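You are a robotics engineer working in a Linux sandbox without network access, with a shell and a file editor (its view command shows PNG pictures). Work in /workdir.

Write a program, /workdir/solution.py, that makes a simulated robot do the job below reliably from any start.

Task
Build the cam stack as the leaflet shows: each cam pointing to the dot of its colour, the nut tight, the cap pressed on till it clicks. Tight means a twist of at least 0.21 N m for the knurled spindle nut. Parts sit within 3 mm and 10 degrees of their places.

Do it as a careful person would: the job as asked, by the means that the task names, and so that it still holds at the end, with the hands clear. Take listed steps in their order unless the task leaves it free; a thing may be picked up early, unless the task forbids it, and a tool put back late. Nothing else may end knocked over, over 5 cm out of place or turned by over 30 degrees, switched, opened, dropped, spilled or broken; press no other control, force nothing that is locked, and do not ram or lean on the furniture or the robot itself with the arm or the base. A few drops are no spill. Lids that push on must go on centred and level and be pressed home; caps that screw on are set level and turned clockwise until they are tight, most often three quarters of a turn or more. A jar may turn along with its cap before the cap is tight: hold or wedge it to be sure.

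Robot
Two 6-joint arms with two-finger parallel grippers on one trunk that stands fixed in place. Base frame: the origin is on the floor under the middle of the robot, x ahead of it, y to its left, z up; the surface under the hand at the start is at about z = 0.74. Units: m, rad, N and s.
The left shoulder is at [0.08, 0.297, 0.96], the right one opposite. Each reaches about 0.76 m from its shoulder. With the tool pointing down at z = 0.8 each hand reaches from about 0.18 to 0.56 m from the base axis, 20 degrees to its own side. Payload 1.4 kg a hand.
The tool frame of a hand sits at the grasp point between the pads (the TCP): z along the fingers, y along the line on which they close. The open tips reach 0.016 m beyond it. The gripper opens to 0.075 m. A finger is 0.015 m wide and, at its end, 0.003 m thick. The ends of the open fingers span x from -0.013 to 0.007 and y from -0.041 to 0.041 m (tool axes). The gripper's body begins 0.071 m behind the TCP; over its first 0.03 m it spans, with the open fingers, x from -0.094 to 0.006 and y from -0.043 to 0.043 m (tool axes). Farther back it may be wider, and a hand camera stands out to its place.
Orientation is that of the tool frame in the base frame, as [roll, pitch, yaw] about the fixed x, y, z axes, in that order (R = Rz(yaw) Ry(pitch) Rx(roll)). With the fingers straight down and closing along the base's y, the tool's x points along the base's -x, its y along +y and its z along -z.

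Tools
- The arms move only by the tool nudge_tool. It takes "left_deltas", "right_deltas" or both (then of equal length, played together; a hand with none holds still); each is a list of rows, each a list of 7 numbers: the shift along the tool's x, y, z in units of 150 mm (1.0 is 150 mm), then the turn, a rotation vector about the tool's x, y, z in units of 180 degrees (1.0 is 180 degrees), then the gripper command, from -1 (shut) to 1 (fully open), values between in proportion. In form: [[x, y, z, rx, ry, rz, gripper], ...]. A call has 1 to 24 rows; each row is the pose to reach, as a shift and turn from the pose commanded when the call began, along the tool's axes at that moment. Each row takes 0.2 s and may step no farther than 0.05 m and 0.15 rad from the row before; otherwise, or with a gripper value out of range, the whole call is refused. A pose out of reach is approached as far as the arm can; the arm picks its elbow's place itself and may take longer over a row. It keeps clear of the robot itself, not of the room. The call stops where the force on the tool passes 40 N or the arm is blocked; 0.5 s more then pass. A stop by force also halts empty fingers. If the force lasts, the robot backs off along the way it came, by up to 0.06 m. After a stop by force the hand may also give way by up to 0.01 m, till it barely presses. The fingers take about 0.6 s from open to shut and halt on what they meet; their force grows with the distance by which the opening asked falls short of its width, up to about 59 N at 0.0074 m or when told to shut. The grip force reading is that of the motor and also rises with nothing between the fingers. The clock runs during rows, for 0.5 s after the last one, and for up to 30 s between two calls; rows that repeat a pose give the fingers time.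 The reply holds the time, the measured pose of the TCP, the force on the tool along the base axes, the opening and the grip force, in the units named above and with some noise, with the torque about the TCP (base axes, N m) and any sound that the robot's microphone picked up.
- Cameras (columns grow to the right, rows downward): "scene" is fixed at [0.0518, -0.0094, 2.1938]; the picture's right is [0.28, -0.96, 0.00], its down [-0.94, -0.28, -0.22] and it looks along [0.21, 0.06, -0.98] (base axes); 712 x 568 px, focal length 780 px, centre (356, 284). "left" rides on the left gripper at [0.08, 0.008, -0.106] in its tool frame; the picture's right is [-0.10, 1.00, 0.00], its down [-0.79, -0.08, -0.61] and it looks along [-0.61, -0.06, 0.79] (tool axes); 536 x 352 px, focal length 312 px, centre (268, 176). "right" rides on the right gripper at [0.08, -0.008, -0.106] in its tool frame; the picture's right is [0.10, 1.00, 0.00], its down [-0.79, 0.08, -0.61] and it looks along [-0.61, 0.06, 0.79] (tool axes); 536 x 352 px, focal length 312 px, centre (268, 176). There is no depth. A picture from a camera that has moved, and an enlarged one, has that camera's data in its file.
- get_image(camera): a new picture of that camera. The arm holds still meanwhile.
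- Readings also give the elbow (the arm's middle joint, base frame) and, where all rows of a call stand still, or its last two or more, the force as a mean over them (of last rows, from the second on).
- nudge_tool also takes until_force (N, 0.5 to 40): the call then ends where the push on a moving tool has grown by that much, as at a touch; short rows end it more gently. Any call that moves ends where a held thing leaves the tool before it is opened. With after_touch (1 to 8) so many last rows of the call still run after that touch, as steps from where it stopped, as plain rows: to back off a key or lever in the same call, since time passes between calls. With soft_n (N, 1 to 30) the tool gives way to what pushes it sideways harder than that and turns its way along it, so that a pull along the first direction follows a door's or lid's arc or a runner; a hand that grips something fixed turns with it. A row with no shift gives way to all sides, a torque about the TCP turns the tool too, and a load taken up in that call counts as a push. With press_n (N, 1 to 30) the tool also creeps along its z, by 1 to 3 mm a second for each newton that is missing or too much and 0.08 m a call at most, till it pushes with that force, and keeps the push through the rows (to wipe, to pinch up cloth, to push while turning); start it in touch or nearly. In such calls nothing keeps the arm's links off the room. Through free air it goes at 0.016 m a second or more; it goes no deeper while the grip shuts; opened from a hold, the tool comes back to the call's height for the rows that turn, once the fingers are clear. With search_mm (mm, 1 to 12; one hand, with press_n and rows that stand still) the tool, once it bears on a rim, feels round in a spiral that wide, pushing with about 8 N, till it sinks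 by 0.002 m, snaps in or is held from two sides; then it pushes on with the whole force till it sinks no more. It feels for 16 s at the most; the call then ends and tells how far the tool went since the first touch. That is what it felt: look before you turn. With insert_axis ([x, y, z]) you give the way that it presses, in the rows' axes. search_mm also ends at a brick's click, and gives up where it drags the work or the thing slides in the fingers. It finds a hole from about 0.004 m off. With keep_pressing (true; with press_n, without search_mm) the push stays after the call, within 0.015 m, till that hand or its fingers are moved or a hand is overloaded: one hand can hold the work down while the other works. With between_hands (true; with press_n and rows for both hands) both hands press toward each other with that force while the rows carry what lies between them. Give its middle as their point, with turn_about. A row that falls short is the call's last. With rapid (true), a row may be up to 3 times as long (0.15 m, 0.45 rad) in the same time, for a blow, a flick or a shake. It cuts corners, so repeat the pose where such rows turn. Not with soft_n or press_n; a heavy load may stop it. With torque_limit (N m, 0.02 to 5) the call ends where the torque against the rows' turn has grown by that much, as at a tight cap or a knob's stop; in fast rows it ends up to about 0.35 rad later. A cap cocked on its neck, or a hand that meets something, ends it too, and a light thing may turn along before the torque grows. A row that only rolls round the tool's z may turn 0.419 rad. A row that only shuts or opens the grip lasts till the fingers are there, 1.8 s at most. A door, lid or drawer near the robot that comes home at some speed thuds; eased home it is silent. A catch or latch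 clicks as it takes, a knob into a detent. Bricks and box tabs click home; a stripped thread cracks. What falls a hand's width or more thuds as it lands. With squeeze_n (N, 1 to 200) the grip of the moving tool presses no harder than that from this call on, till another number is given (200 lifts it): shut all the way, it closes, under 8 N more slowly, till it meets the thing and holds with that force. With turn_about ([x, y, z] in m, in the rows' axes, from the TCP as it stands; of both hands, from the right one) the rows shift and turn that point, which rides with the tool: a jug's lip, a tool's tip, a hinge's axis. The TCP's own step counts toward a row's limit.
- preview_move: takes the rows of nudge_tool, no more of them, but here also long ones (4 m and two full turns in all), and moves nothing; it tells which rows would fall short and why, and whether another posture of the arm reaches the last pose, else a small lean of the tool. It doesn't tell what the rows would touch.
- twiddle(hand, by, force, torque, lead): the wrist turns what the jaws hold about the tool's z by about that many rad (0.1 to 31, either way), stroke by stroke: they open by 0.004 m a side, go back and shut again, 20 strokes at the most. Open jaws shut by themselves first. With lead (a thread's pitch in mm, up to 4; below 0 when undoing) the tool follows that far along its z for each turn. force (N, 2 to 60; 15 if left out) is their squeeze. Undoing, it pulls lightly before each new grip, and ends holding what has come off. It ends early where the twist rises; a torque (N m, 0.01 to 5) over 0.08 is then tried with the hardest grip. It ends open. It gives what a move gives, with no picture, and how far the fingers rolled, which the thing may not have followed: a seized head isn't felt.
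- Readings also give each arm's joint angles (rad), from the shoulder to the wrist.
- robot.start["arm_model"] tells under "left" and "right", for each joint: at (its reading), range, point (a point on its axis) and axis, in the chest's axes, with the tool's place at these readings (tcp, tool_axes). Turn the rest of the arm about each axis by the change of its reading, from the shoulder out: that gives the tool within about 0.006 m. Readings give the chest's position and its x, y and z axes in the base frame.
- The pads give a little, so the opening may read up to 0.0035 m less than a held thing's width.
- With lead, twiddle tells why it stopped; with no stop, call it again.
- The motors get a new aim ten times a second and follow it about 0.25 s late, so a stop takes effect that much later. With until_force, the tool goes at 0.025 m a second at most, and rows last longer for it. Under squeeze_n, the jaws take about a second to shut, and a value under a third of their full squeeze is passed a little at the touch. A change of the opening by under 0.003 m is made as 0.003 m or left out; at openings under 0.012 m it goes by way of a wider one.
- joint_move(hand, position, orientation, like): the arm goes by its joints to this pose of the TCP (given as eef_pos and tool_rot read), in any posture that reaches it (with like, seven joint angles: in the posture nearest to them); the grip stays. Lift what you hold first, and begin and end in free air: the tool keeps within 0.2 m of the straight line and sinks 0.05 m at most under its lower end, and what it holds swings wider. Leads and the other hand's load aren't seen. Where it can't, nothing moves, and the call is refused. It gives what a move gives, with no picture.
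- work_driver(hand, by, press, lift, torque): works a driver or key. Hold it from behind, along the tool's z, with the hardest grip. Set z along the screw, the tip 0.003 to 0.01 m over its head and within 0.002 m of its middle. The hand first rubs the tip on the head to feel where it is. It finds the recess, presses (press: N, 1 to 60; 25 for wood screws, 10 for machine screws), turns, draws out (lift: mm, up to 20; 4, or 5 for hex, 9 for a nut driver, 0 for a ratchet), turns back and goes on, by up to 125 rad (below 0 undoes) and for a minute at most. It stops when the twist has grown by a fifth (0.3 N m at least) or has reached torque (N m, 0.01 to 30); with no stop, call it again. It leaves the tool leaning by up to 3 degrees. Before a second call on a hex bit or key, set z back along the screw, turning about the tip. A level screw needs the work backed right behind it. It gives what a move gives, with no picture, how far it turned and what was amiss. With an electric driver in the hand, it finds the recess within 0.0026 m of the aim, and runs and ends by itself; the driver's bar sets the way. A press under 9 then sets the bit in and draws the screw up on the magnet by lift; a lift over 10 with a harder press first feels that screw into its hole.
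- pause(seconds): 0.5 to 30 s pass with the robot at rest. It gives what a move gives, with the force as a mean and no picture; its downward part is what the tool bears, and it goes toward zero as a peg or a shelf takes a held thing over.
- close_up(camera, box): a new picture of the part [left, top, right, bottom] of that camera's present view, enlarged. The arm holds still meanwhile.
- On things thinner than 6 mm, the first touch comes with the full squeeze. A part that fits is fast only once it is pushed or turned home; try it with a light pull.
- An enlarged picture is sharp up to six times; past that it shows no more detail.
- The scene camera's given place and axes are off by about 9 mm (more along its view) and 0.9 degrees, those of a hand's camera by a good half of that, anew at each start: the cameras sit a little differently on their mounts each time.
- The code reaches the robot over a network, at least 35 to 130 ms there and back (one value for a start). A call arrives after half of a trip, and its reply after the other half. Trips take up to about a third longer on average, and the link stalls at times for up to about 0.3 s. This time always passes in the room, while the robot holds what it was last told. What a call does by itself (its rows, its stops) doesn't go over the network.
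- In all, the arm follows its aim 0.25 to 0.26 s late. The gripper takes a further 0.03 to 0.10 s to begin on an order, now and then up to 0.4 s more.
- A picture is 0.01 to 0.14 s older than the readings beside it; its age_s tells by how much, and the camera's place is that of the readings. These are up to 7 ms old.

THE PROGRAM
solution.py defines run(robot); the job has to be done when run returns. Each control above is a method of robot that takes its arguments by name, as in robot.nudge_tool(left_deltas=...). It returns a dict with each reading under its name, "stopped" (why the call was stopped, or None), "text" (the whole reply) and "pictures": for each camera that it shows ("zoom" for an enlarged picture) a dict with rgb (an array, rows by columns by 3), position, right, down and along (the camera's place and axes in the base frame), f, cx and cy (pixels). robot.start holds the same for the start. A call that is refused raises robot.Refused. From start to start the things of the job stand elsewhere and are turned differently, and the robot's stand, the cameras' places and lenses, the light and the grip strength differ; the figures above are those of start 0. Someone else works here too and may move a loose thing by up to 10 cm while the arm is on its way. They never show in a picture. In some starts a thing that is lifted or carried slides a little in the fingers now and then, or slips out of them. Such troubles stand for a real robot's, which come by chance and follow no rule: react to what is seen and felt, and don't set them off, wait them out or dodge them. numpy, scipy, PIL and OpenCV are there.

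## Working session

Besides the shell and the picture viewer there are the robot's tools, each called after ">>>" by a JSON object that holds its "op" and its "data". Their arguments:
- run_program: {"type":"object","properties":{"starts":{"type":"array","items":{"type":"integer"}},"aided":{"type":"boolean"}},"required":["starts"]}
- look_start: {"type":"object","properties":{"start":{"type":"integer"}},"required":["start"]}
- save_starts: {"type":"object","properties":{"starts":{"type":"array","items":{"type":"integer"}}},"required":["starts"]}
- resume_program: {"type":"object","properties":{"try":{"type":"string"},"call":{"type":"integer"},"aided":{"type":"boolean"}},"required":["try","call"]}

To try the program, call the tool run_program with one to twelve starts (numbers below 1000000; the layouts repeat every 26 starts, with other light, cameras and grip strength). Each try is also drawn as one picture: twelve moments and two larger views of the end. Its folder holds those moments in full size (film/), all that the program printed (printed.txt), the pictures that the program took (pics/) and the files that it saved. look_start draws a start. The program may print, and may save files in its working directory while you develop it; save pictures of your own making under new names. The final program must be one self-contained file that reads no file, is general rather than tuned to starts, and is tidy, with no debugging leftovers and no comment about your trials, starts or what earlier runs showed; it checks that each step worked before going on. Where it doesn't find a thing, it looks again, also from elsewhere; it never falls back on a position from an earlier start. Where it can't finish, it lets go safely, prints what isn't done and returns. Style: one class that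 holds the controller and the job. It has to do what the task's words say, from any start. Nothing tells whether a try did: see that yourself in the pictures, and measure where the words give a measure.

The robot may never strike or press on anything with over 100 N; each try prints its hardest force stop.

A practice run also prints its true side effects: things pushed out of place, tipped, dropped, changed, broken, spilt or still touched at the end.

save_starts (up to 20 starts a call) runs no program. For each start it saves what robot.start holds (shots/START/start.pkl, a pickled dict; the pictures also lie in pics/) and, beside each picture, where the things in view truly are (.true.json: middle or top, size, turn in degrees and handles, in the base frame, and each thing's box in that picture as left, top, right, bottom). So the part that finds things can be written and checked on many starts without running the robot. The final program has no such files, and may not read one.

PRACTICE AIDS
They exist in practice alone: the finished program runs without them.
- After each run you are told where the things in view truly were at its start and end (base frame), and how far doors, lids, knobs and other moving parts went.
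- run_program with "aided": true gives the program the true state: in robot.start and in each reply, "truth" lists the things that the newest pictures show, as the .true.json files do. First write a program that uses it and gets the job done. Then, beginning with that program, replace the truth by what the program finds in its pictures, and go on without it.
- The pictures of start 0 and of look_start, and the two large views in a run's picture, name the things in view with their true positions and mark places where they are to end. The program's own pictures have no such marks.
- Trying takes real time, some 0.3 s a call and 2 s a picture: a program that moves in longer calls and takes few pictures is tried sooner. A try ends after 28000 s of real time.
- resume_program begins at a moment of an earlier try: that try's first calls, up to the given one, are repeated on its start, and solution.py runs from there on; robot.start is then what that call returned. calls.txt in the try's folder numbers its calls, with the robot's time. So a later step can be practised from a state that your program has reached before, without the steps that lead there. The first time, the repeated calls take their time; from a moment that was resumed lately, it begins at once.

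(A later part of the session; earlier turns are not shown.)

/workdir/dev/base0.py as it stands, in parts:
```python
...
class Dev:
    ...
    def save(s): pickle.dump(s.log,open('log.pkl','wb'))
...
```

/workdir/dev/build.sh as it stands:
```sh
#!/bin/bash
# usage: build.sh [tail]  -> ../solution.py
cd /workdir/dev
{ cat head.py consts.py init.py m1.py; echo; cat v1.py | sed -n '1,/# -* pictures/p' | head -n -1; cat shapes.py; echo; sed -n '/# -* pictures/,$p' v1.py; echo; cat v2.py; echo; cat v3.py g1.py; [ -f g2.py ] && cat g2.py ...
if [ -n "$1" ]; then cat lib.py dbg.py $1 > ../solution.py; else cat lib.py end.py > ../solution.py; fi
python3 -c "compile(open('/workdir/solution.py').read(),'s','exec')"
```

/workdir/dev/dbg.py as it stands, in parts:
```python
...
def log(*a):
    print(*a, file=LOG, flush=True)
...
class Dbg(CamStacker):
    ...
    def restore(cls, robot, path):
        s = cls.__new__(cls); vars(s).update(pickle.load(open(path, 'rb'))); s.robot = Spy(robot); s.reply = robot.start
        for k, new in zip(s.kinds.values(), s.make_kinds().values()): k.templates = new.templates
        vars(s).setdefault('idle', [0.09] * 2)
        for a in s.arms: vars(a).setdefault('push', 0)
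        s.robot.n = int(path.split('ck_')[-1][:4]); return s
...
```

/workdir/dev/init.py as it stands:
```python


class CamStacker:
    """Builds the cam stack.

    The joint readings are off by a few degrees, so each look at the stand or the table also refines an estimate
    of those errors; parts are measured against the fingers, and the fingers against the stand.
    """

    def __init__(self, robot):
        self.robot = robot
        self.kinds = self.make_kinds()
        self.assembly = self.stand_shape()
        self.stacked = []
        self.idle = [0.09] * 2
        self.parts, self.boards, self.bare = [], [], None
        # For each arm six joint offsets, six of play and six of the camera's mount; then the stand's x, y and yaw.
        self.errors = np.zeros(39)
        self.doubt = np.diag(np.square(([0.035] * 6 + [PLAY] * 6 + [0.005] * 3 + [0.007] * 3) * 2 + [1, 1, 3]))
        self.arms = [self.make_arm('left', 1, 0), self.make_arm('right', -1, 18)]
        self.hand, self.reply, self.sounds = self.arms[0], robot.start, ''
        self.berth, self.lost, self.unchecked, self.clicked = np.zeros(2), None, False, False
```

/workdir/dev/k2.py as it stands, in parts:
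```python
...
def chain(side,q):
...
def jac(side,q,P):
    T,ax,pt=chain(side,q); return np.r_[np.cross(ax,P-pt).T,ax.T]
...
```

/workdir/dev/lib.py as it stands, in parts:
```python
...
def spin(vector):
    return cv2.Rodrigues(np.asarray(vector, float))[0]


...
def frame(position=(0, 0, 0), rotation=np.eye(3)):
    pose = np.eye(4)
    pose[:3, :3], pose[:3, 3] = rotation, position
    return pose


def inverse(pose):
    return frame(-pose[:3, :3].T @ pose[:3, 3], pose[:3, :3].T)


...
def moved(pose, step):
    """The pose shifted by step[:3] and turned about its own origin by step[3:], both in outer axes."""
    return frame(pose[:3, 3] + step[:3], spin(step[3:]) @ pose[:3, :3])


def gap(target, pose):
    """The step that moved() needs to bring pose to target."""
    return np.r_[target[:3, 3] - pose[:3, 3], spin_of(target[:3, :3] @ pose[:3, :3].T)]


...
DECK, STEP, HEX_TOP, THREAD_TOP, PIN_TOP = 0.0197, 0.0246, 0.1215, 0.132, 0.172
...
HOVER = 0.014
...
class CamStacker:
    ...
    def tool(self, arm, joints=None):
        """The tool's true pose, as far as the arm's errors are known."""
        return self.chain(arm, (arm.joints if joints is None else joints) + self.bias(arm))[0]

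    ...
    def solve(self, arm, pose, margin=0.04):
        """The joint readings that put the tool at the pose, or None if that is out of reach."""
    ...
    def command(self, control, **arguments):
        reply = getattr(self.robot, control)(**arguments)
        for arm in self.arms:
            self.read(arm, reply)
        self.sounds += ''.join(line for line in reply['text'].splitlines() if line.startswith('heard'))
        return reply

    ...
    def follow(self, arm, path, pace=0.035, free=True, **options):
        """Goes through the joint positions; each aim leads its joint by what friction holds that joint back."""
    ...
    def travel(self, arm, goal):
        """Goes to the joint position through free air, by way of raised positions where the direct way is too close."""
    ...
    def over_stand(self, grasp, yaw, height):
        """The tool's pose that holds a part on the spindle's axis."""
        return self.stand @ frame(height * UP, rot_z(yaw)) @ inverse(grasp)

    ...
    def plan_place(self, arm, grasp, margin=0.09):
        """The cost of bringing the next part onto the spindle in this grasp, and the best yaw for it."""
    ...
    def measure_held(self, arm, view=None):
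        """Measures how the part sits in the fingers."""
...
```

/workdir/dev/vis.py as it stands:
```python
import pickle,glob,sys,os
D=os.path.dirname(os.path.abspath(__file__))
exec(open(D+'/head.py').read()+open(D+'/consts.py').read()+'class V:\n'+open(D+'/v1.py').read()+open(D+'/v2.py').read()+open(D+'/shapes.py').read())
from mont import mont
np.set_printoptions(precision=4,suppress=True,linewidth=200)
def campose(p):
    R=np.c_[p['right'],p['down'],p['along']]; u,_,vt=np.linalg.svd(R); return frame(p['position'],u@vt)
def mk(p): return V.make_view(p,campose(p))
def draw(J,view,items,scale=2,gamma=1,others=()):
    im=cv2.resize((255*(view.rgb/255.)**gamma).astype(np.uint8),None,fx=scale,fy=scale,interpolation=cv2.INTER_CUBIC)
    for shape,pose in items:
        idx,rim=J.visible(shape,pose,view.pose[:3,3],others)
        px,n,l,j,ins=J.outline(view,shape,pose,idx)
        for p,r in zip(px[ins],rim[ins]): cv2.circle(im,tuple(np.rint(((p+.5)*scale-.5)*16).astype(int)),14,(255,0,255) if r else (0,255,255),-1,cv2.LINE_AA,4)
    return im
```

View /tmp/a.png

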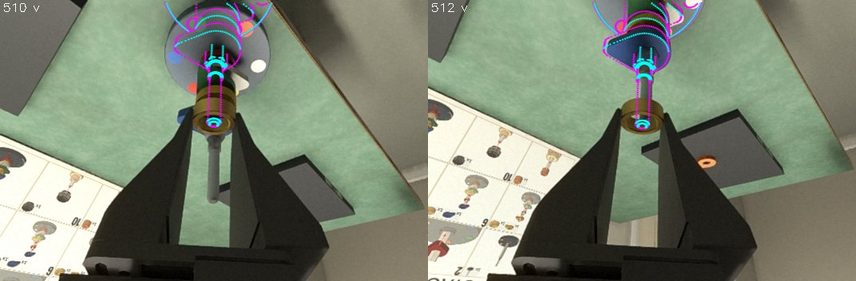

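```bash
cd /workdir/dev && cat > s4.py <<'EOF'
def run(robot):
    J = Dbg.restore(robot, '/workdir/runs/036_start22/ck_0507_9h.pkl')
    arm = J.arms[1]
    J.measure_held(arm)
    cost, yaw = J.plan_place(arm, arm.held.grasp, 0.06)
    goal = J.solve(arm, J.over_stand(arm.held.grasp, yaw, PIN_TOP + 0.0045 + HOVER))
    drive = J.drive
    def spy(arm, aims, **o):
        log('aim0', np.round(arm.aim * 1e3), 'q0', np.round(arm.joints * 1e3))
        for a in aims: log(np.round(a * 1e3), (J.tool(arm, a) @ arm.held.grasp)[:3, 3] * 1e3)
        t = J.robot.t; ok = drive(arm, aims, **o); log('took', J.robot.t - t); return ok
    J.drive = spy
    J.travel(arm, goal)
    log('goal', np.round(goal * 1e3), 'q', np.round(arm.joints * 1e3), (J.tool(arm) @ arm.held.grasp)[:3, 3] * 1e3)
    rs = [J.robot.get_image(camera='right') for k in range(6)]
    for k, r in enumerate(rs):
        p = r['pictures']['right']; log(r.get('time'), p.get('age_s'), list(r) if k == 0 else '', [np.array(t['centre']) * 1e3 for t in r.get('truth', []) if 'ring' in t['name']])
        Image.fromarray(p['rgb']).save('v%d.jpg' % k)
EOF
./build.sh s4.py
```

```text
(no output)
```

>>> {"op": "resume_program", "data": {"try": "036_start22", "call": 507, "aided": true}}

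```text
start 22: the program ran to its end; ended at 856 s after 8 calls; force stops 0; side effects: cams spacer is still touched; picture: runs/038_start22/film.png
truly, at the start (base frame, m): spindle stand middle [0.533, -0.017, 0.826], turned 73.0 degrees; red cam middle [0.542, 0.356, 0.762], turned 170.0 degrees; brass spacer ring middle [0.463, -0.125, 0.752], turned -2.0 degrees; white cam middle [0.363, 0.374, 0.744], turned 34.0 degrees; brass spacer ring middle [0.382, -0.246, 0.744], turned -47.0 degrees; green cam middle [0.37, 0.262, 0.754], turned -164.0 degrees; brass spacer ring middle [0.514, -0.409, 0.752], turned 2.0 degrees; yellow cam middle [0.531, 0.21, 0.762], turned 139.0 degrees; brass spacer ring middle [0.59, -0.193, 0.762], turned 79.0 degrees; blue cam middle [0.552, 0.419, 0.762], turned 39.0 degrees; brass spacer ring middle [0.527, -0.234, 0.762], turned -8.0 degrees; orange cam middle [0.504, 0.298, 0.762], turned 8.0 degrees; bronze bearing sleeve middle [0.565, -0.359, 0.765], turned -78.0 degrees; knurled spindle nut middle [0.55, -0.301, 0.765], turned -90.0 degrees; black spindle cap middle [0.418, -0.438, 0.755], turned -3.0 degrees; black parts board middle [0.494, 0.333, 0.749], turned -95.0 degrees
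truly, at the end (base frame, m): spindle stand middle [0.36, -0.02, 0.826], turned 70.0 degrees; red cam middle [0.366, -0.019, 0.768], turned 10.0 degrees; white cam middle [0.356, -0.015, 0.786], turned 130.0 degrees; green cam middle [0.358, -0.026, 0.804], turned -110.0 degrees; yellow cam middle [0.362, -0.014, 0.822], turned 71.0 degrees; brass spacer ring middle [0.338, -0.043, 0.9], turned 124.0 degrees; blue cam middle [0.364, -0.025, 0.84], turned -50.0 degrees; orange cam middle [0.504, 0.298, 0.762], turned 8.0 degrees; bronze bearing sleeve middle [0.565, -0.359, 0.765], turned -78.0 degrees; knurled spindle nut middle [0.55, -0.301, 0.765], turned -90.0 degrees; black spindle cap middle [0.418, -0.438, 0.755], turned -3.0 degrees; black parts board middle [0.51, -0.27, 0.749], turned -90.0 degrees; black parts board middle [0.494, 0.333, 0.749], turned -95.0 degrees
```

```bash
cd /workdir/runs/038_start22; cut -c1-260 log.txt
```

```text
 508    refit ring 0.81 [0.9 0.0 -0.6|0.0 -0.0 -0.1]
aim0 [ 206. 1225.  553. 1109. 1669.  219.] q0 [ 204. 1248.  535. 1106. 1669.  218.]
[ 204. 1198.  566. 1124. 1669.  218.] [ 612.1 -174.1  815.8]
[ 204. 1135.  597. 1135. 1669.  218.] [ 610.4 -174.5  840.1]
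[ 204. 1044.  643. 1150. 1669.  218.] [ 605.8 -175.6  874.5]
[ 204.  952.  689. 1165. 1669.  218.] [ 598.7 -177.3  908.5]
[ 204.  858.  736. 1181. 1669.  218.] [ 589.1 -179.6  941.9]
[ 204.  763.  784. 1197. 1669.  218.] [ 577.  -182.5  974.3]
[ 204.  666.  832. 1213. 1669.  218.] [ 562.4 -186.1 1005.6]
[ 250.  606.  903. 1172. 1651.  187.] [ 551.5 -162.9 1015.1]
[ 315.  573.  990. 1137. 1637.  154.] [ 533.3 -133.2 1004.7]
[ 380.  540. 1078. 1103. 1623.  121.] [ 512.5 -105.4  994. ]
[ 446.  507. 1166. 1068. 1608.   88.] [489.1 -79.8 982.9]
[ 512.  473. 1255. 1032. 1594.   55.] [463.4 -56.8 971.5]
[ 579.  439. 1345.  997. 1579.   21.] [435.6 -36.5 959.7]
[ 646.  405. 1436.  961. 1564.  -13.] [405.9 -19.3 947.7]
[ 694.  381. 1500.  936. 1554.  -37.] [384.2  -9.1 939.1]
[ 715.  371. 1528.  925. 1549.  -47.] [374.6  -5.3 935.4]
[ 715.  371. 1528.  925. 1549.  -47.] [374.6  -5.3 935.4]
took 855.4
goal [ 707.  394. 1510.  939. 1559.  -35.] q [ 705.  393. 1553.  943. 1554.  -40.] [368.8 -17.  917.7]
None 0.027 ['stopped', 'text', 'taken', 'truth', 'pictures'] [array([325., -55., 885.]), array([ 565., -359.,  765.])]
None 0.027  [array([360., -20., 831.]), array([328., -53., 888.]), array([ 565., -359.,  765.])]
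None 0.027  [array([360., -20., 831.]), array([331., -50., 891.]), array([ 565., -359.,  765.])]
None 0.05  [array([360., -20., 831.]), array([333., -48., 893.]), array([ 565., -359.,  765.])]
None 0.049  [array([335., -46., 896.]), array([ 565., -359.,  765.])]
None 0.049  [array([337., -44., 899.]), array([ 565., -359.,  765.])]
```

```bash
cd /workdir/dev && cat > s4.py <<'EOF'
def run(robot):
    J = Dbg.restore(robot, '/workdir/runs/036_start22/ck_0507_9h.pkl')
    arm = J.arms[1]
    J.measure_held(arm)
    A = arm.joints.copy(); C = np.array([204, 666, 832, 1213, 1669, 218]) / 1e3; B = np.array([707, 294, 1510, 939, 1559, -35]) / 1e3
    D = (B + C) / 2; E = (A + C) / 2
    def show(tag):
        out = []
        for k in range(3):
            r = J.robot.get_image(camera='right'); m = (J.tool(arm) @ arm.held.grasp)[:3, 3]
            t = min((np.array(t['centre']) for t in r['truth'] if 'ring' in t['name']), key=lambda c: np.linalg.norm(c - m))
            out.append(np.round((t - m) * 1e3)); q = arm.joints.copy()
            if k == 0: out.append(np.round((arm.aim - arm.joints) * 1e3)); f = J.reply['right_wrist_force']
            if k < 2: J.command('pause', seconds=1.0)
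        log(tag, *out, f)
    show('start')
    for tag, path, pace in (('A>C', [C], .035), ('C>B', [B], .035), ('B>C', [C], .035), ('C>A', [A], .035), ('A>E', [E], .035), ('E>C>B', [C, B], .035), ('B>C>A', [C, A], .035), ('A>C>B slow', [C, B], .02), ('B>D', [D], .035), ('D>B', [B], .035)):
        q = arm.joints; full = []
        for p in path: full += list(np.linspace(q, p, 20)[1:]); q = p
        J.follow(arm, full, pace); show(tag)
EOF
./build.sh s4.py
```

```text
(no output)
```

>>> {"op": "resume_program", "data": {"try": "036_start22", "call": 507, "aided": true}}

```text
start 22: the program ran to its end; ended at 919 s after 67 calls; force stops 0; side effects: cams spacer is still touched; picture: runs/039_start22/film.png
truly, at the start (base frame, m): spindle stand middle [0.533, -0.017, 0.826], turned 73.0 degrees; red cam middle [0.542, 0.356, 0.762], turned 170.0 degrees; brass spacer ring middle [0.463, -0.125, 0.752], turned -2.0 degrees; white cam middle [0.363, 0.374, 0.744], turned 34.0 degrees; brass spacer ring middle [0.382, -0.246, 0.744], turned -47.0 degrees; green cam middle [0.37, 0.262, 0.754], turned -164.0 degrees; brass spacer ring middle [0.514, -0.409, 0.752], turned 2.0 degrees; yellow cam middle [0.531, 0.21, 0.762], turned 139.0 degrees; brass spacer ring middle [0.59, -0.193, 0.762], turned 79.0 degrees; blue cam middle [0.552, 0.419, 0.762], turned 39.0 degrees; brass spacer ring middle [0.527, -0.234, 0.762], turned -8.0 degrees; orange cam middle [0.504, 0.298, 0.762], turned 8.0 degrees; bronze bearing sleeve middle [0.565, -0.359, 0.765], turned -78.0 degrees; knurled spindle nut middle [0.55, -0.301, 0.765], turned -90.0 degrees; black spindle cap middle [0.418, -0.438, 0.755], turned -3.0 degrees; black parts board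 middle [0.494, 0.333, 0.749], turned -95.0 degrees
truly, at the end (base frame, m): spindle stand middle [0.36, -0.02, 0.826], turned 70.0 degrees; brass spacer ring middle [0.361, -0.018, 0.973], turned 124.0 degrees; orange cam middle [0.504, 0.298, 0.762], turned 8.0 degrees; bronze bearing sleeve middle [0.565, -0.359, 0.765], turned -78.0 degrees; knurled spindle nut middle [0.55, -0.301, 0.765], turned -90.0 degrees; black spindle cap middle [0.418, -0.438, 0.755], turned -3.0 degrees; black parts board middle [0.494, 0.333, 0.749], turned -95.0 degrees; black parts board middle [0.51, -0.27, 0.749], turned -90.0 degrees
```

```bash
cd /workdir/runs/039_start22; cut -c1-260 log.txt
```

```text
 508    refit ring 0.81 [0.8 0.0 -0.5|0.0 -0.0 -0.0]
start [-38. -22.  -2.] [  1. -23.  18.   3.  -0.   1.] [-39. -22.  -3.] [-39. -22.  -2.] [6.9, 2.0, -2.2]
A>C [-54. -22. -41.] [  5. -28.  -7.  13.  -7.   2.] [-26. -17.  -1.] [-26. -17.  -1.] [-3.0, -0.3, -5.7]
C>B [-18. -13.  -1.] [  8. -21.  17. -17. -13. -11.] [-18. -13.  -1.] [-18. -13.  -1.] [6.4, 4.3, 2.7]
B>C [-26. -17.  -1.] [-2. 17. 14. 10.  8. 10.] [-26. -17.  -1.] [-26. -16.  -1.] [-2.9, -0.7, -1.0]
C>A [  5. -16.  56.] [  7. -20.  43. -34.   0.  -8.] [-35. -24.   6.] [-46. -26.  -4.] [9.5, 1.2, -0.5]
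A>E [-68. -28. -53.] [ -4. -10.  19.  15.  -7.  10.] [-31. -20.  -4.] [-31. -19.  -3.] [-3.9, -0.4, -1.8]
E>C>B [-18. -13.  -2.] [  2. -17. -20.  -7. -11. -12.] [-17. -13.  -1.] [-17. -13.  -2.] [2.2, 0.8, -2.0]
B>C>A [ 15. -13.  70.] [ -3.   1.  24. -25.   8.   8.] [-24. -21.  15.] [-43. -25.  -3.] [8.0, 1.1, 0.9]
A>C>B slow [-17. -13.  -1.] [  6. -17.   8. -13.  -9.  -8.] [-17. -13.  -2.] [-17. -13.  -2.] [4.4, 2.8, 0.5]
B>D [-22. -14.  -1.] [ -8.  28. -22.  18.   5.   8.] [-22. -14.  -1.] [-21. -14.  -0.] [-9.3, -5.1, -5.6]
D>B [-17. -13.  -1.] [  5. -22.  20. -17.  -9.  -9.] [-17. -13.  -1.] [-17. -13.  -1.] [6.3, 5.1, 2.4]
```

```bash
cd /workdir/dev; cat k2.py; cat k5.py; cat c2.py | head -30; cat e5.py
```

```text
from vis import *
import base0 as B
A=pickle.load(open('standfits2.pkl','rb'))
def chain(side,q):
    s=B.SG[side]; ax=[];pt=[]
    p=np.array([.06,.3*s,.96]); R=np.eye(3); ax.append(-s*R[:,2]); pt.append(p)
    R=rot_z(-s*q[0]); p=p+R@[.02,0,0]; ax.append(R[:,1]); pt.append(p)
    R=R@rot_y(q[1]); p=p+R@[0,0,.264]; ax.append(R[:,1]); pt.append(p)
    R=R@rot_y(q[2]-np.pi/2); p=p+R@[.245,0,.06]; ax.append(R[:,1]); pt.append(p)
    R=R@rot_y(q[3]-np.pi/2); p=p+R@[0,0,-.074]; ax.append(s*R[:,0]); pt.append(p)
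    R=R@rot_x(s*(q[4]-np.pi/2)); ax.append(s*R[:,2]); pt.append(p)
    R=R@rot_z(s*q[5])@DOWN
    return frame(p+R@[.044,0,.1663],R),np.array(ax),np.array(pt)
def grav(side,q):
    T,ax,pt=chain(side,q)
    com=[(1,(pt[1]+pt[2])/2,1.2),(2,(pt[2]+pt[3])/2,1.0),(3,pt[4],.45),(4,pt[4]+T[:3,2]*.03,.4),(5,pt[4]+T[:3,:3]@[.02,0,.07],.7)]
    return np.array([sum(ax[j]@np.cross(c-pt[j],[0,0,-9.81*m]) for k,c,m in com if k>=j) for j in range(6)])
def jac(side,q,P):
    T,ax,pt=chain(side,q); return np.r_[np.cross(ax,P-pt).T,ax.T]
def run(s,h,mode,pr=True):
    o=[x for x in A[s] if x['h']==h]
    if s==13: o=[x for x in o if np.abs(x['S']-o[-1]['S']).max()<.002]
    def model(v,x):
        q=x['q']+v[:6]
        if mode>0: q=q+v[15:21]*grav(h,x['q'])
        if mode>1: q=q+v[21:27]*(x['q']-o[0]['q'])
        T=chain(h,q)[0]; return T@frame(v[6:9],spin(v[9:12]))@inverse(x['tool'])@x['cam'],q
    def res(v,raw=False):
        out=[]
        for x in o:
            S=moved(x['S'],np.r_[v[12:14],0,0,0,v[14]]); C,q=model(v,x); M=S@inverse(x['P'])@x['cam']
            tc=inverse(x['cam'])@x['tool']; g=gap(M@tc,C@tc)
            out.append(np.r_[g[:3]/.001,g[3:]/.004] if not raw else np.r_[g,np.linalg.solve(jac(h,q,(C@tc)[:3,3]),g)])
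        if raw: return np.array(out)
        return np.r_[np.ravel(out),v[:6]/.05,v[6:9]/.005,v[9:12]/.01,v[12:14]/.0005,v[14]/.005,v[15:21]/.02,v[21:27]/.05]
    v=least_squares(res,np.zeros(27)).x; r=res(v,True)
    if pr: print(s,h,mode,'off',(v[:6]*1e3).round(),'mount',(v[6:12]*1e3).round(1),'sag',(v[15:21]*1e3).round(1),'gain',(v[21:27]*1e3).round(),'\n    rms',(r.std(0)*1e3).round(1))
    return v,r,o
if __name__=='__main__':
  for s in A:
    for h in ('left','right'):
        x=[x for x in A[s] if x['h']==h][0]; print(gap(x['tool'],chain(h,x['q'])[0]))
        for mode in (0,1,2): run(s,h,mode)
from k2 import *
for s in A:
  for h in ('left','right'):
    v,r,o=run(s,h,0,False); Q=np.array([x['q'] for x in o]); way=np.zeros(6); W=[]
    for a,b in zip(Q,Q[1:]):
        d=b-a; way=np.where(abs(d)>.004,np.sign(d),way); W.append(way)
    W=np.array(W); R=r[1:,6:]; big=np.array([x['big'] for x in o])[1:]
    X=[(W[:,j]-W[:,j].mean())@R[:,j]/((W[:,j]-W[:,j].mean())**2).sum() for j in range(6)]
    d=np.diff(r[:,:6],axis=0)
    print(s,h,'slope',(np.array(X)*1e3).round(1),'rms',(R.std(0)*1e3).round(1),'left',((R-W*X).std(0)*1e3).round(1),'small-move change',(d[~big].std(0)*1e3).round(1))
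from c1 import *
import inspect
def calibrate(maker,par,free,obs,sigmas=(4,3,2,1.5,1.2,1.2)):
    """obs: list of [views,pose,others]"""
    for sg in sigmas:
        sh=maker(**par); D=[]
        for k in free:
            for e in (.01,-.01):
                s2=maker(**{**par,k:par[k]+e})
                if len(s2.points)==len(sh.points): break
            D.append((s2.points-sh.points)/e)
        D=np.array(D); H=np.eye(len(free))*2.; g=np.zeros(len(free)); sc=[]
        for o in obs:
            f=J.fit(o[0],sh,o[1],(sg,sg),others=o[2] if len(o)>2 else ()); o[1]=P=f.pose; sc.append(f.score)
            A=[];b=[];w=[]
            for v in o[0]:
                idx,rim=J.visible(sh,P,v.pose[:3,3],o[2] if len(o)>2 else ()); px,n,l,jac,ins=J.outline(v,sh,P,idx)
                if ins.sum()<5: continue
                off,st=J.edge_offsets(v,px[ins],n[ins],sg)
                js=np.einsum('kni,ni->nk',D[:,idx[ins]]@P[:3,:3].T,jac[ins,:3])
                A.append(np.c_[jac[ins],js]); b.append(off); w.append((np.minimum(l,5)*np.where(rim,1,.6*sh.trust[idx]))[ins]*st/(1+(off/(.6*sg))**2)**2)
            if not A: continue
            A=np.vstack(A);b=np.concatenate(b);w=np.concatenate(w)
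            M=(A.T*w)@A; r=A.T@(w*b); Mi=np.linalg.inv(M[:6,:6]+np.eye(6)*1e-2)
            H+=M[6:,6:]-M[6:,:6]@Mi@M[:6,6:]; g+=r[6:]-M[6:,:6]@Mi@r[:6]
        dx=np.linalg.solve(H,g)
        for k,x in zip(free,dx): par[k]+=x
        print(sg,round(np.mean(sc),3),{k:round(float(par[k]),2) for k in free})
    return par
def defaults(f): return {k:p.default for k,p in inspect.signature(f).parameters.items()}
def run(robot):
    d=Dev(robot); rng=np.random.default_rng(1)
    S=np.array(truth(robot.start,'stand')[0]['centre']); S[2]=.74; d.log.append(('thing',truth(robot.start,'stand')[0]))
    def zoom(h,c,pts,pad=10,name=None):
        uv=proj(c,pts); lo=uv.min(0)-pad; hi=uv.max(0)+pad; m=(lo+hi)/2; w=min(max((hi-lo)[0]/2,(hi-lo)[1]/2*536/352,45),268)
        m=np.clip(m,[w,w*352/536],[536-w,352-w*352/536]); return d.pic(h,[m[0]-w,m[1]-w*352/536,m[0]+w,m[1]+w*352/536],name=name)
    for h in ('left','right'):
        az0=np.arctan2(S[1]-.3*SG[h],S[0]-.06)
        d.go(h,[.3,.2*SG[h],1.0],ori(az0,.1))
        n=0
        while n<22:
            az=az0+rng.uniform(-1,1)*1.2; tilt=rng.uniform(0,.5); R=ori(az,tilt)@Rx(rng.uniform(-.2,.2))
            P=S+[0,0,rng.uniform(.215,.26)]+np.r_[rng.uniform(-.05,.05,2),0]-np.array([np.cos(az),np.sin(az),0])*(.03+tilt*.3)
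            if margin(h,P,R)<.05: continue
            d.go(h,P,R,hold=2); c=d.pic(h,name=f'{h}{n}a')
            zoom(h,c,S+np.array([[x,y,.01] for x in(-.045,.045) for y in (-.045,.045)]),12)
            zoom(h,c,S+np.array([[0,0,.11],[0,0,.175]]),20); n+=1
            if n%4==0:
              for k in range(3):
                d.rel(h,rng.uniform(-.005,.005,3),rng.uniform(-.02,.02,3),hold=2); c=d.pic(h); zoom(h,c,S+np.array([[x,y,.01] for x in(-.045,.045) for y in (-.045,.045)]),12); zoom(h,c,S+np.array([[0,0,.11],[0,0,.175]]),20)
        d.go(h,[.28,.42*SG[h],.98],DOWN)
        for w in (.075,.05,.036,.024,0):
            d.grip(h,w); d.pic(h,name=f'{h}f{int(w*1000)}'); d.pic(h,[160,90,376,232],name=f'{h}fz{int(w*1000)}')
        d.grip(h,.075)
    d.save()
```

```bash
cd /workdir/dev; cat > k6.py <<'EOF'
from k2 import *
np.set_printoptions(precision=1,suppress=True,linewidth=200)
for s in A:
  for h in ('left','right'):
    v,r,o=run(s,h,0,False)
    print(s,h,len(o),'JOINT off',(v[:6]*1e3).round(),'mount',(v[6:12]*1e3).round(1),'rms',(r[:,:6].std(0)*1e3).round(1))
    G=[]
    for x in o:
        S=moved(x['S'],np.r_[v[12:14],0,0,0,v[14]]); M=S@inverse(x['P'])@x['cam']; tc=inverse(x['cam'])@x['tool']; G.append(gap(M@tc,x['tool']))
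    G=np.array(G); print('    true-read base mean',G.mean(0)*1e3,'std',G.std(0)*1e3)
    def res(w):
        out=[]
        for x in o:
            S=moved(x['S'],np.r_[w[12:14],0,0,0,w[14]]); M=S@inverse(x['P'])@x['cam']; tc=inverse(x['cam'])@x['tool']
            T=moved(x['tool'],w[:6])@frame(w[6:9],spin(w[9:12]))
            g=gap(M@tc,T); out.append(np.r_[g[:3]/.001,g[3:]/.004])
        return np.r_[np.ravel(out),w[:12]/.05,w[12:14]/.0005,w[14]/.005]
    w=least_squares(res,np.zeros(15)).x; R=res(w)[:6*len(o)].reshape(-1,6)*[1,1,1,4,4,4]
    print('    CART base',w[:6]*1e3,'tool',w[6:12]*1e3,'rms',R.std(0))
EOF
python3 k6.py
```

```text
Traceback (most recent call last):
  File "/workdir/dev/k6.py", line 5, in <module>
    v,r,o=run(s,h,0,False)
          ~~~^^^^^^^^^^^^^
  File "/workdir/dev/k2.py", line 36, in run
    v=least_squares(res,np.zeros(27)).x; r=res(v,True)
      ^^^^^^^^^^^^^
NameError: name 'least_squares' is not defined
```

```bash
cd /workdir/dev; sed -i '1a from scipy.optimize import least_squares' k2.py; python3 k6.py
```

```text
5 left 37 JOINT off [ -9.  16. -11.  36. -19. -63.] mount [-2.   1.3 -0.5  6.2 -1.6  2.3] rms [0.8 1.4 1.4 2.3 2.3 2. ]
    true-read base mean [ -1.5   3.5  -1.6   8.3  34.  -57.7] std [ 1.5  3.5  1.5 19.1  9.4  3.3]
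    CART base [-1.4  0.7  2.5  4.5 54.3 45.1] tool [ -1.6   3.3   4.6  10.1 -12.2 101.4] rms [1.1 1.8 1.7 7.  3.4 2.9]
5 right 37 JOINT off [12.  5.  2. 12. 41. -4.] mount [-7.1  1.1  1.4 -2.2 -3.9 -0.4] rms [0.6 0.7 0.8 2.2 1.8 2. ]
    true-read base mean [  4.    0.8  -1.8 -37.8 -19.3   6. ] std [3.3 2.5 0.8 2.9 9.5 3.3]
    CART base [ -0.2  -3.9  -0.2 -51.7 -20.   31.3] tool [-7.1  1.   3.9 -5.2 -8.4 25.5] rms [0.8 0.6 0.8 1.7 4.6 3.7]
9 left 37 JOINT off [ 31.  -9.  13. -42.  50.   3.] mount [-0.9 -0.2 -1.2  1.8  7.5 -0.1] rms [1.  1.1 1.1 2.7 2.4 2.3]
    true-read base mean [  1.2  -8.9   3.7   0.8 -55.5 -15.5] std [ 1.4  1.1  1.2 14.6  2.8  4.6]
    CART base [  1.   -9.4  -3.5   6.5 -73.9 -32.1] tool [ -1.2   0.1  -7.3   4.5  19.4 -29.6] rms [0.8 0.9 1.3 4.2 3.  4.3]
9 right 37 JOINT off [  0. -13.  10.  -7.   2.  32.] mount [-2.9 -7.8  0.5  4.1  2.9  2.6] rms [0.7 0.9 1.1 2.5 3.5 2.6]
    true-read base mean [  3.3  -4.8   2.    7.   -4.9 -34.2] std [2.8 3.3 1.1 5.4 3.6 2.5]
    CART base [ -2.   -1.6  -0.5   4.6 -12.4  -2.2] tool [-3.4 -6.1 -1.8  3.6  5.9 34.7] rms [0.6 0.8 0.9 2.2 3.2 2.2]
13 left 36 JOINT off [ -9. -12.  16. -14. -33. -18.] mount [-2.5 -3.   3.1  1.3  3.9  1.3] rms [0.9 1.2 1.9 4.3 3.1 2.7]
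    true-read base mean [ -0.1  -3.5  -1.9 -24.5  14.6 -16.2] std [ 2.5  1.9  1.7  5.2 10.5  4.2]
    CART base [ -2.6  -0.9  -0.7 -38.9  14.9  36.2] tool [-2.9 -1.9  2.2  2.3  6.  54.7] rms [0.8 1.3 1.8 4.7 3.6 4.4]
13 right 37 JOINT off [ 20.  -7.  14. -26.  38.  -4.] mount [-3.4 -5.8  3.1 -6.1  4.3  0.9] rms [0.5 0.6 0.8 2.5 2.4 2.5]
    true-read base mean [  7.    0.6  -2.1 -15.  -32.1  16.7] std [1.7 3.3 1.3 9.2 4.5 3. ]
    CART base [  0.7   3.5  -3.6 -21.3 -45.8  20.5] tool [ -3.6  -5.8  -0.2 -10.9  10.2  14.8] rms [0.5 0.5 0.8 2.5 2.5 4.2]
```

```bash
cd /workdir/dev; cat > k7.py <<'EOF'
from k2 import *
np.set_printoptions(precision=1,suppress=True,linewidth=200)
def models(h,q,w,mode):
    T,ax,pt=chain(h,q); J=jac(h,q,T[:3,3])
    if mode=='joint': return chain(h,q+w[:6])[0]
    if mode=='M1': return moved(T,np.r_[0,0,0,ax[3:].T@w[3:6]]+J[:,:3]@w[:3])
    if mode=='M1t': return moved(T,np.r_[w[:3]*.3,ax[3:].T@w[3:6]])
    if mode=='M2':
        d=np.r_[-np.linalg.solve(J[:3,:3],J[:3,3:]@w[3:6])+w[:3],w[3:6]]; return chain(h,q+d)[0]
    if mode=='M1j': return moved(chain(h,q+w[:6])[0],np.r_[0,0,0,ax[3:].T@w[15:18]])
for s in A:
  for h in ('left','right'):
    o=[x for x in A[s] if x['h']==h]
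    if s==13: o=[x for x in o if np.abs(x['S']-o[-1]['S']).max()<.002]
    for mode in ('joint','M1','M1t','M2','M1j'):
        def res(w):
            out=[]
            for x in o:
                S=moved(x['S'],np.r_[w[12:14],0,0,0,w[14]]); M=S@inverse(x['P'])@x['cam']; tc=inverse(x['cam'])@x['tool']
                g=gap(M@tc,models(h,x['q'],w,mode)@frame(w[6:9],spin(w[9:12]))); out.append(np.r_[g[:3]/.001,g[3:]/.0025])
            return np.r_[np.ravel(out),w[:6]/.05,w[6:9]/.005,w[9:12]/.01,w[12:14]/.0005,w[14]/.005,w[15:]/.05]
        f=least_squares(res,np.zeros(18)); w=f.x; R=res(w)[:6*len(o)].reshape(-1,6)*[1,1,1,2.5,2.5,2.5]
        print(s,h[0],'%5s'%mode,'%4.0f'%(2*f.cost),(w[:6]*1e3).round(),(w[15:]*1e3).round() if mode=='M1j' else '','rms',R.std(0))
EOF
python3 k7.py
```

```text
5 l joint  334 [ -9.  16. -11.  37. -19. -66.]  rms [0.8 1.4 1.4 2.  2.2 2. ]
5 l    M1  278 [ -1. -15.  16.  40. -20. -62.]  rms [0.9 1.5 1.2 2.  2.4 2.1]
5 l   M1t  386 [ -4.   2.   6.  41. -20. -62.]  rms [1.  2.  1.8 2.  2.4 2.1]
5 l    M2  369 [ -0.  -3.  21.  30. -19. -39.]  rms [0.7 1.6 1.2 2.5 3.3 2.5]
5 l   M1j  234 [-14. -20.  22.  -7. -31. -63.] [47. 12. -7.] rms [0.9 1.4 1.  1.9 2.1 2. ]
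5 r joint  137 [12.  5.  2. 12. 42. -4.]  rms [0.6 0.7 0.8 2.2 1.8 2. ]
5 r    M1  151 [ -4.  -4.  12.  12.  42. -11.]  rms [0.7 0.7 0.9 2.3 2.  2. ]
5 r   M1t  163 [ -1. -12.  -0.  19.  42. -10.]  rms [0.9 0.7 1.  2.3 1.9 2. ]
5 r    M2  162 [-3. -0. 14.  9. 43.  4.]  rms [0.8 0.7 0.8 2.4 2.1 2.2]
5 r   M1j  125 [  7.  -2.   8.   4.  28. -14.] [ 9. 14.  8.] rms [0.7 0.7 0.7 2.2 1.8 2. ]
9 l joint  268 [ 30. -11.  15. -45.  50.  -1.]  rms [1.  1.2 1.1 2.6 2.  2.4]
9 l    M1  192 [ 11.  18. -25. -35.  49. -10.]  rms [0.9 0.7 1.  2.6 1.6 2.4]
9 l   M1t  213 [  3. -32.  -9. -42.  49. -12.]  rms [0.9 0.9 1.3 2.6 1.5 2.4]
9 l    M2  257 [ 12.   6. -29. -30.  52.  -3.]  rms [1.1 1.  1.  3.4 1.7 2.4]
9 l   M1j  181 [ 17.  15. -14. -11.  18.  26.] [-30.  32. -32.] rms [0.9 0.7 0.8 2.5 1.7 2.4]
9 r joint  255 [  0. -13.  10.  -7.   2.  32.]  rms [0.7 0.9 1.1 2.4 3.5 2.6]
9 r    M1  233 [ -0.  -1.   6. -16.   2.  34.]  rms [0.7 0.9 1.  2.4 3.5 2.6]
9 r   M1t  225 [ -7.  -5.  -1. -11.   2.  34.]  rms [0.7 0.8 0.9 2.4 3.5 2.6]
9 r    M2  227 [ -1.  -3.   5. -18.   3.   9.]  rms [0.7 0.8 1.  2.5 3.  2.6]
9 r   M1j  221 [ -8.   8.  -9.  17. -18.  13.] [-27.  21.  18.] rms [0.6 0.7 0.9 2.4 3.5 2.6]
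13 l joint  424 [ -9. -13.  20. -17. -33. -22.]  rms [1.  1.2 1.9 4.3 2.9 2.7]
13 l    M1  436 [  4.   5.   8. -23. -33. -21.]  rms [0.9 1.3 1.9 4.3 3.  2.7]
13 l   M1t  433 [-10.  -2.  -9. -11. -33. -22.]  rms [0.9 1.3 1.9 4.3 3.  2.7]
13 l    M2  445 [  4.  -2.   5. -20. -34. -21.]  rms [0.9 1.2 1.9 4.5 3.3 2.4]
13 l   M1j  393 [-12.   3.   3.   3. -41.  43.] [-23.   8. -68.] rms [0.9 1.1 1.9 4.2 2.7 2.7]
13 r joint  167 [ 20.  -7.  14. -27.  38.  -6.]  rms [0.5 0.6 0.8 2.5 2.4 2.5]
13 r    M1  169 [  5.   9.  -8. -20.  38.  -6.]  rms [0.5 0.6 1.  2.5 2.4 2.6]
13 r   M1t  165 [  2.  12. -10. -19.  38.  -8.]  rms [0.4 0.6 0.9 2.5 2.4 2.6]
13 r    M2  193 [  4.   2. -10. -18.  40.  21.]  rms [0.7 0.7 0.9 3.  2.2 2.5]
13 r   M1j  150 [ 11.  -3.  10. -20.  15. -38.] [-7. 23. 31.] rms [0.4 0.5 0.7 2.5 2.4 2.5]
```

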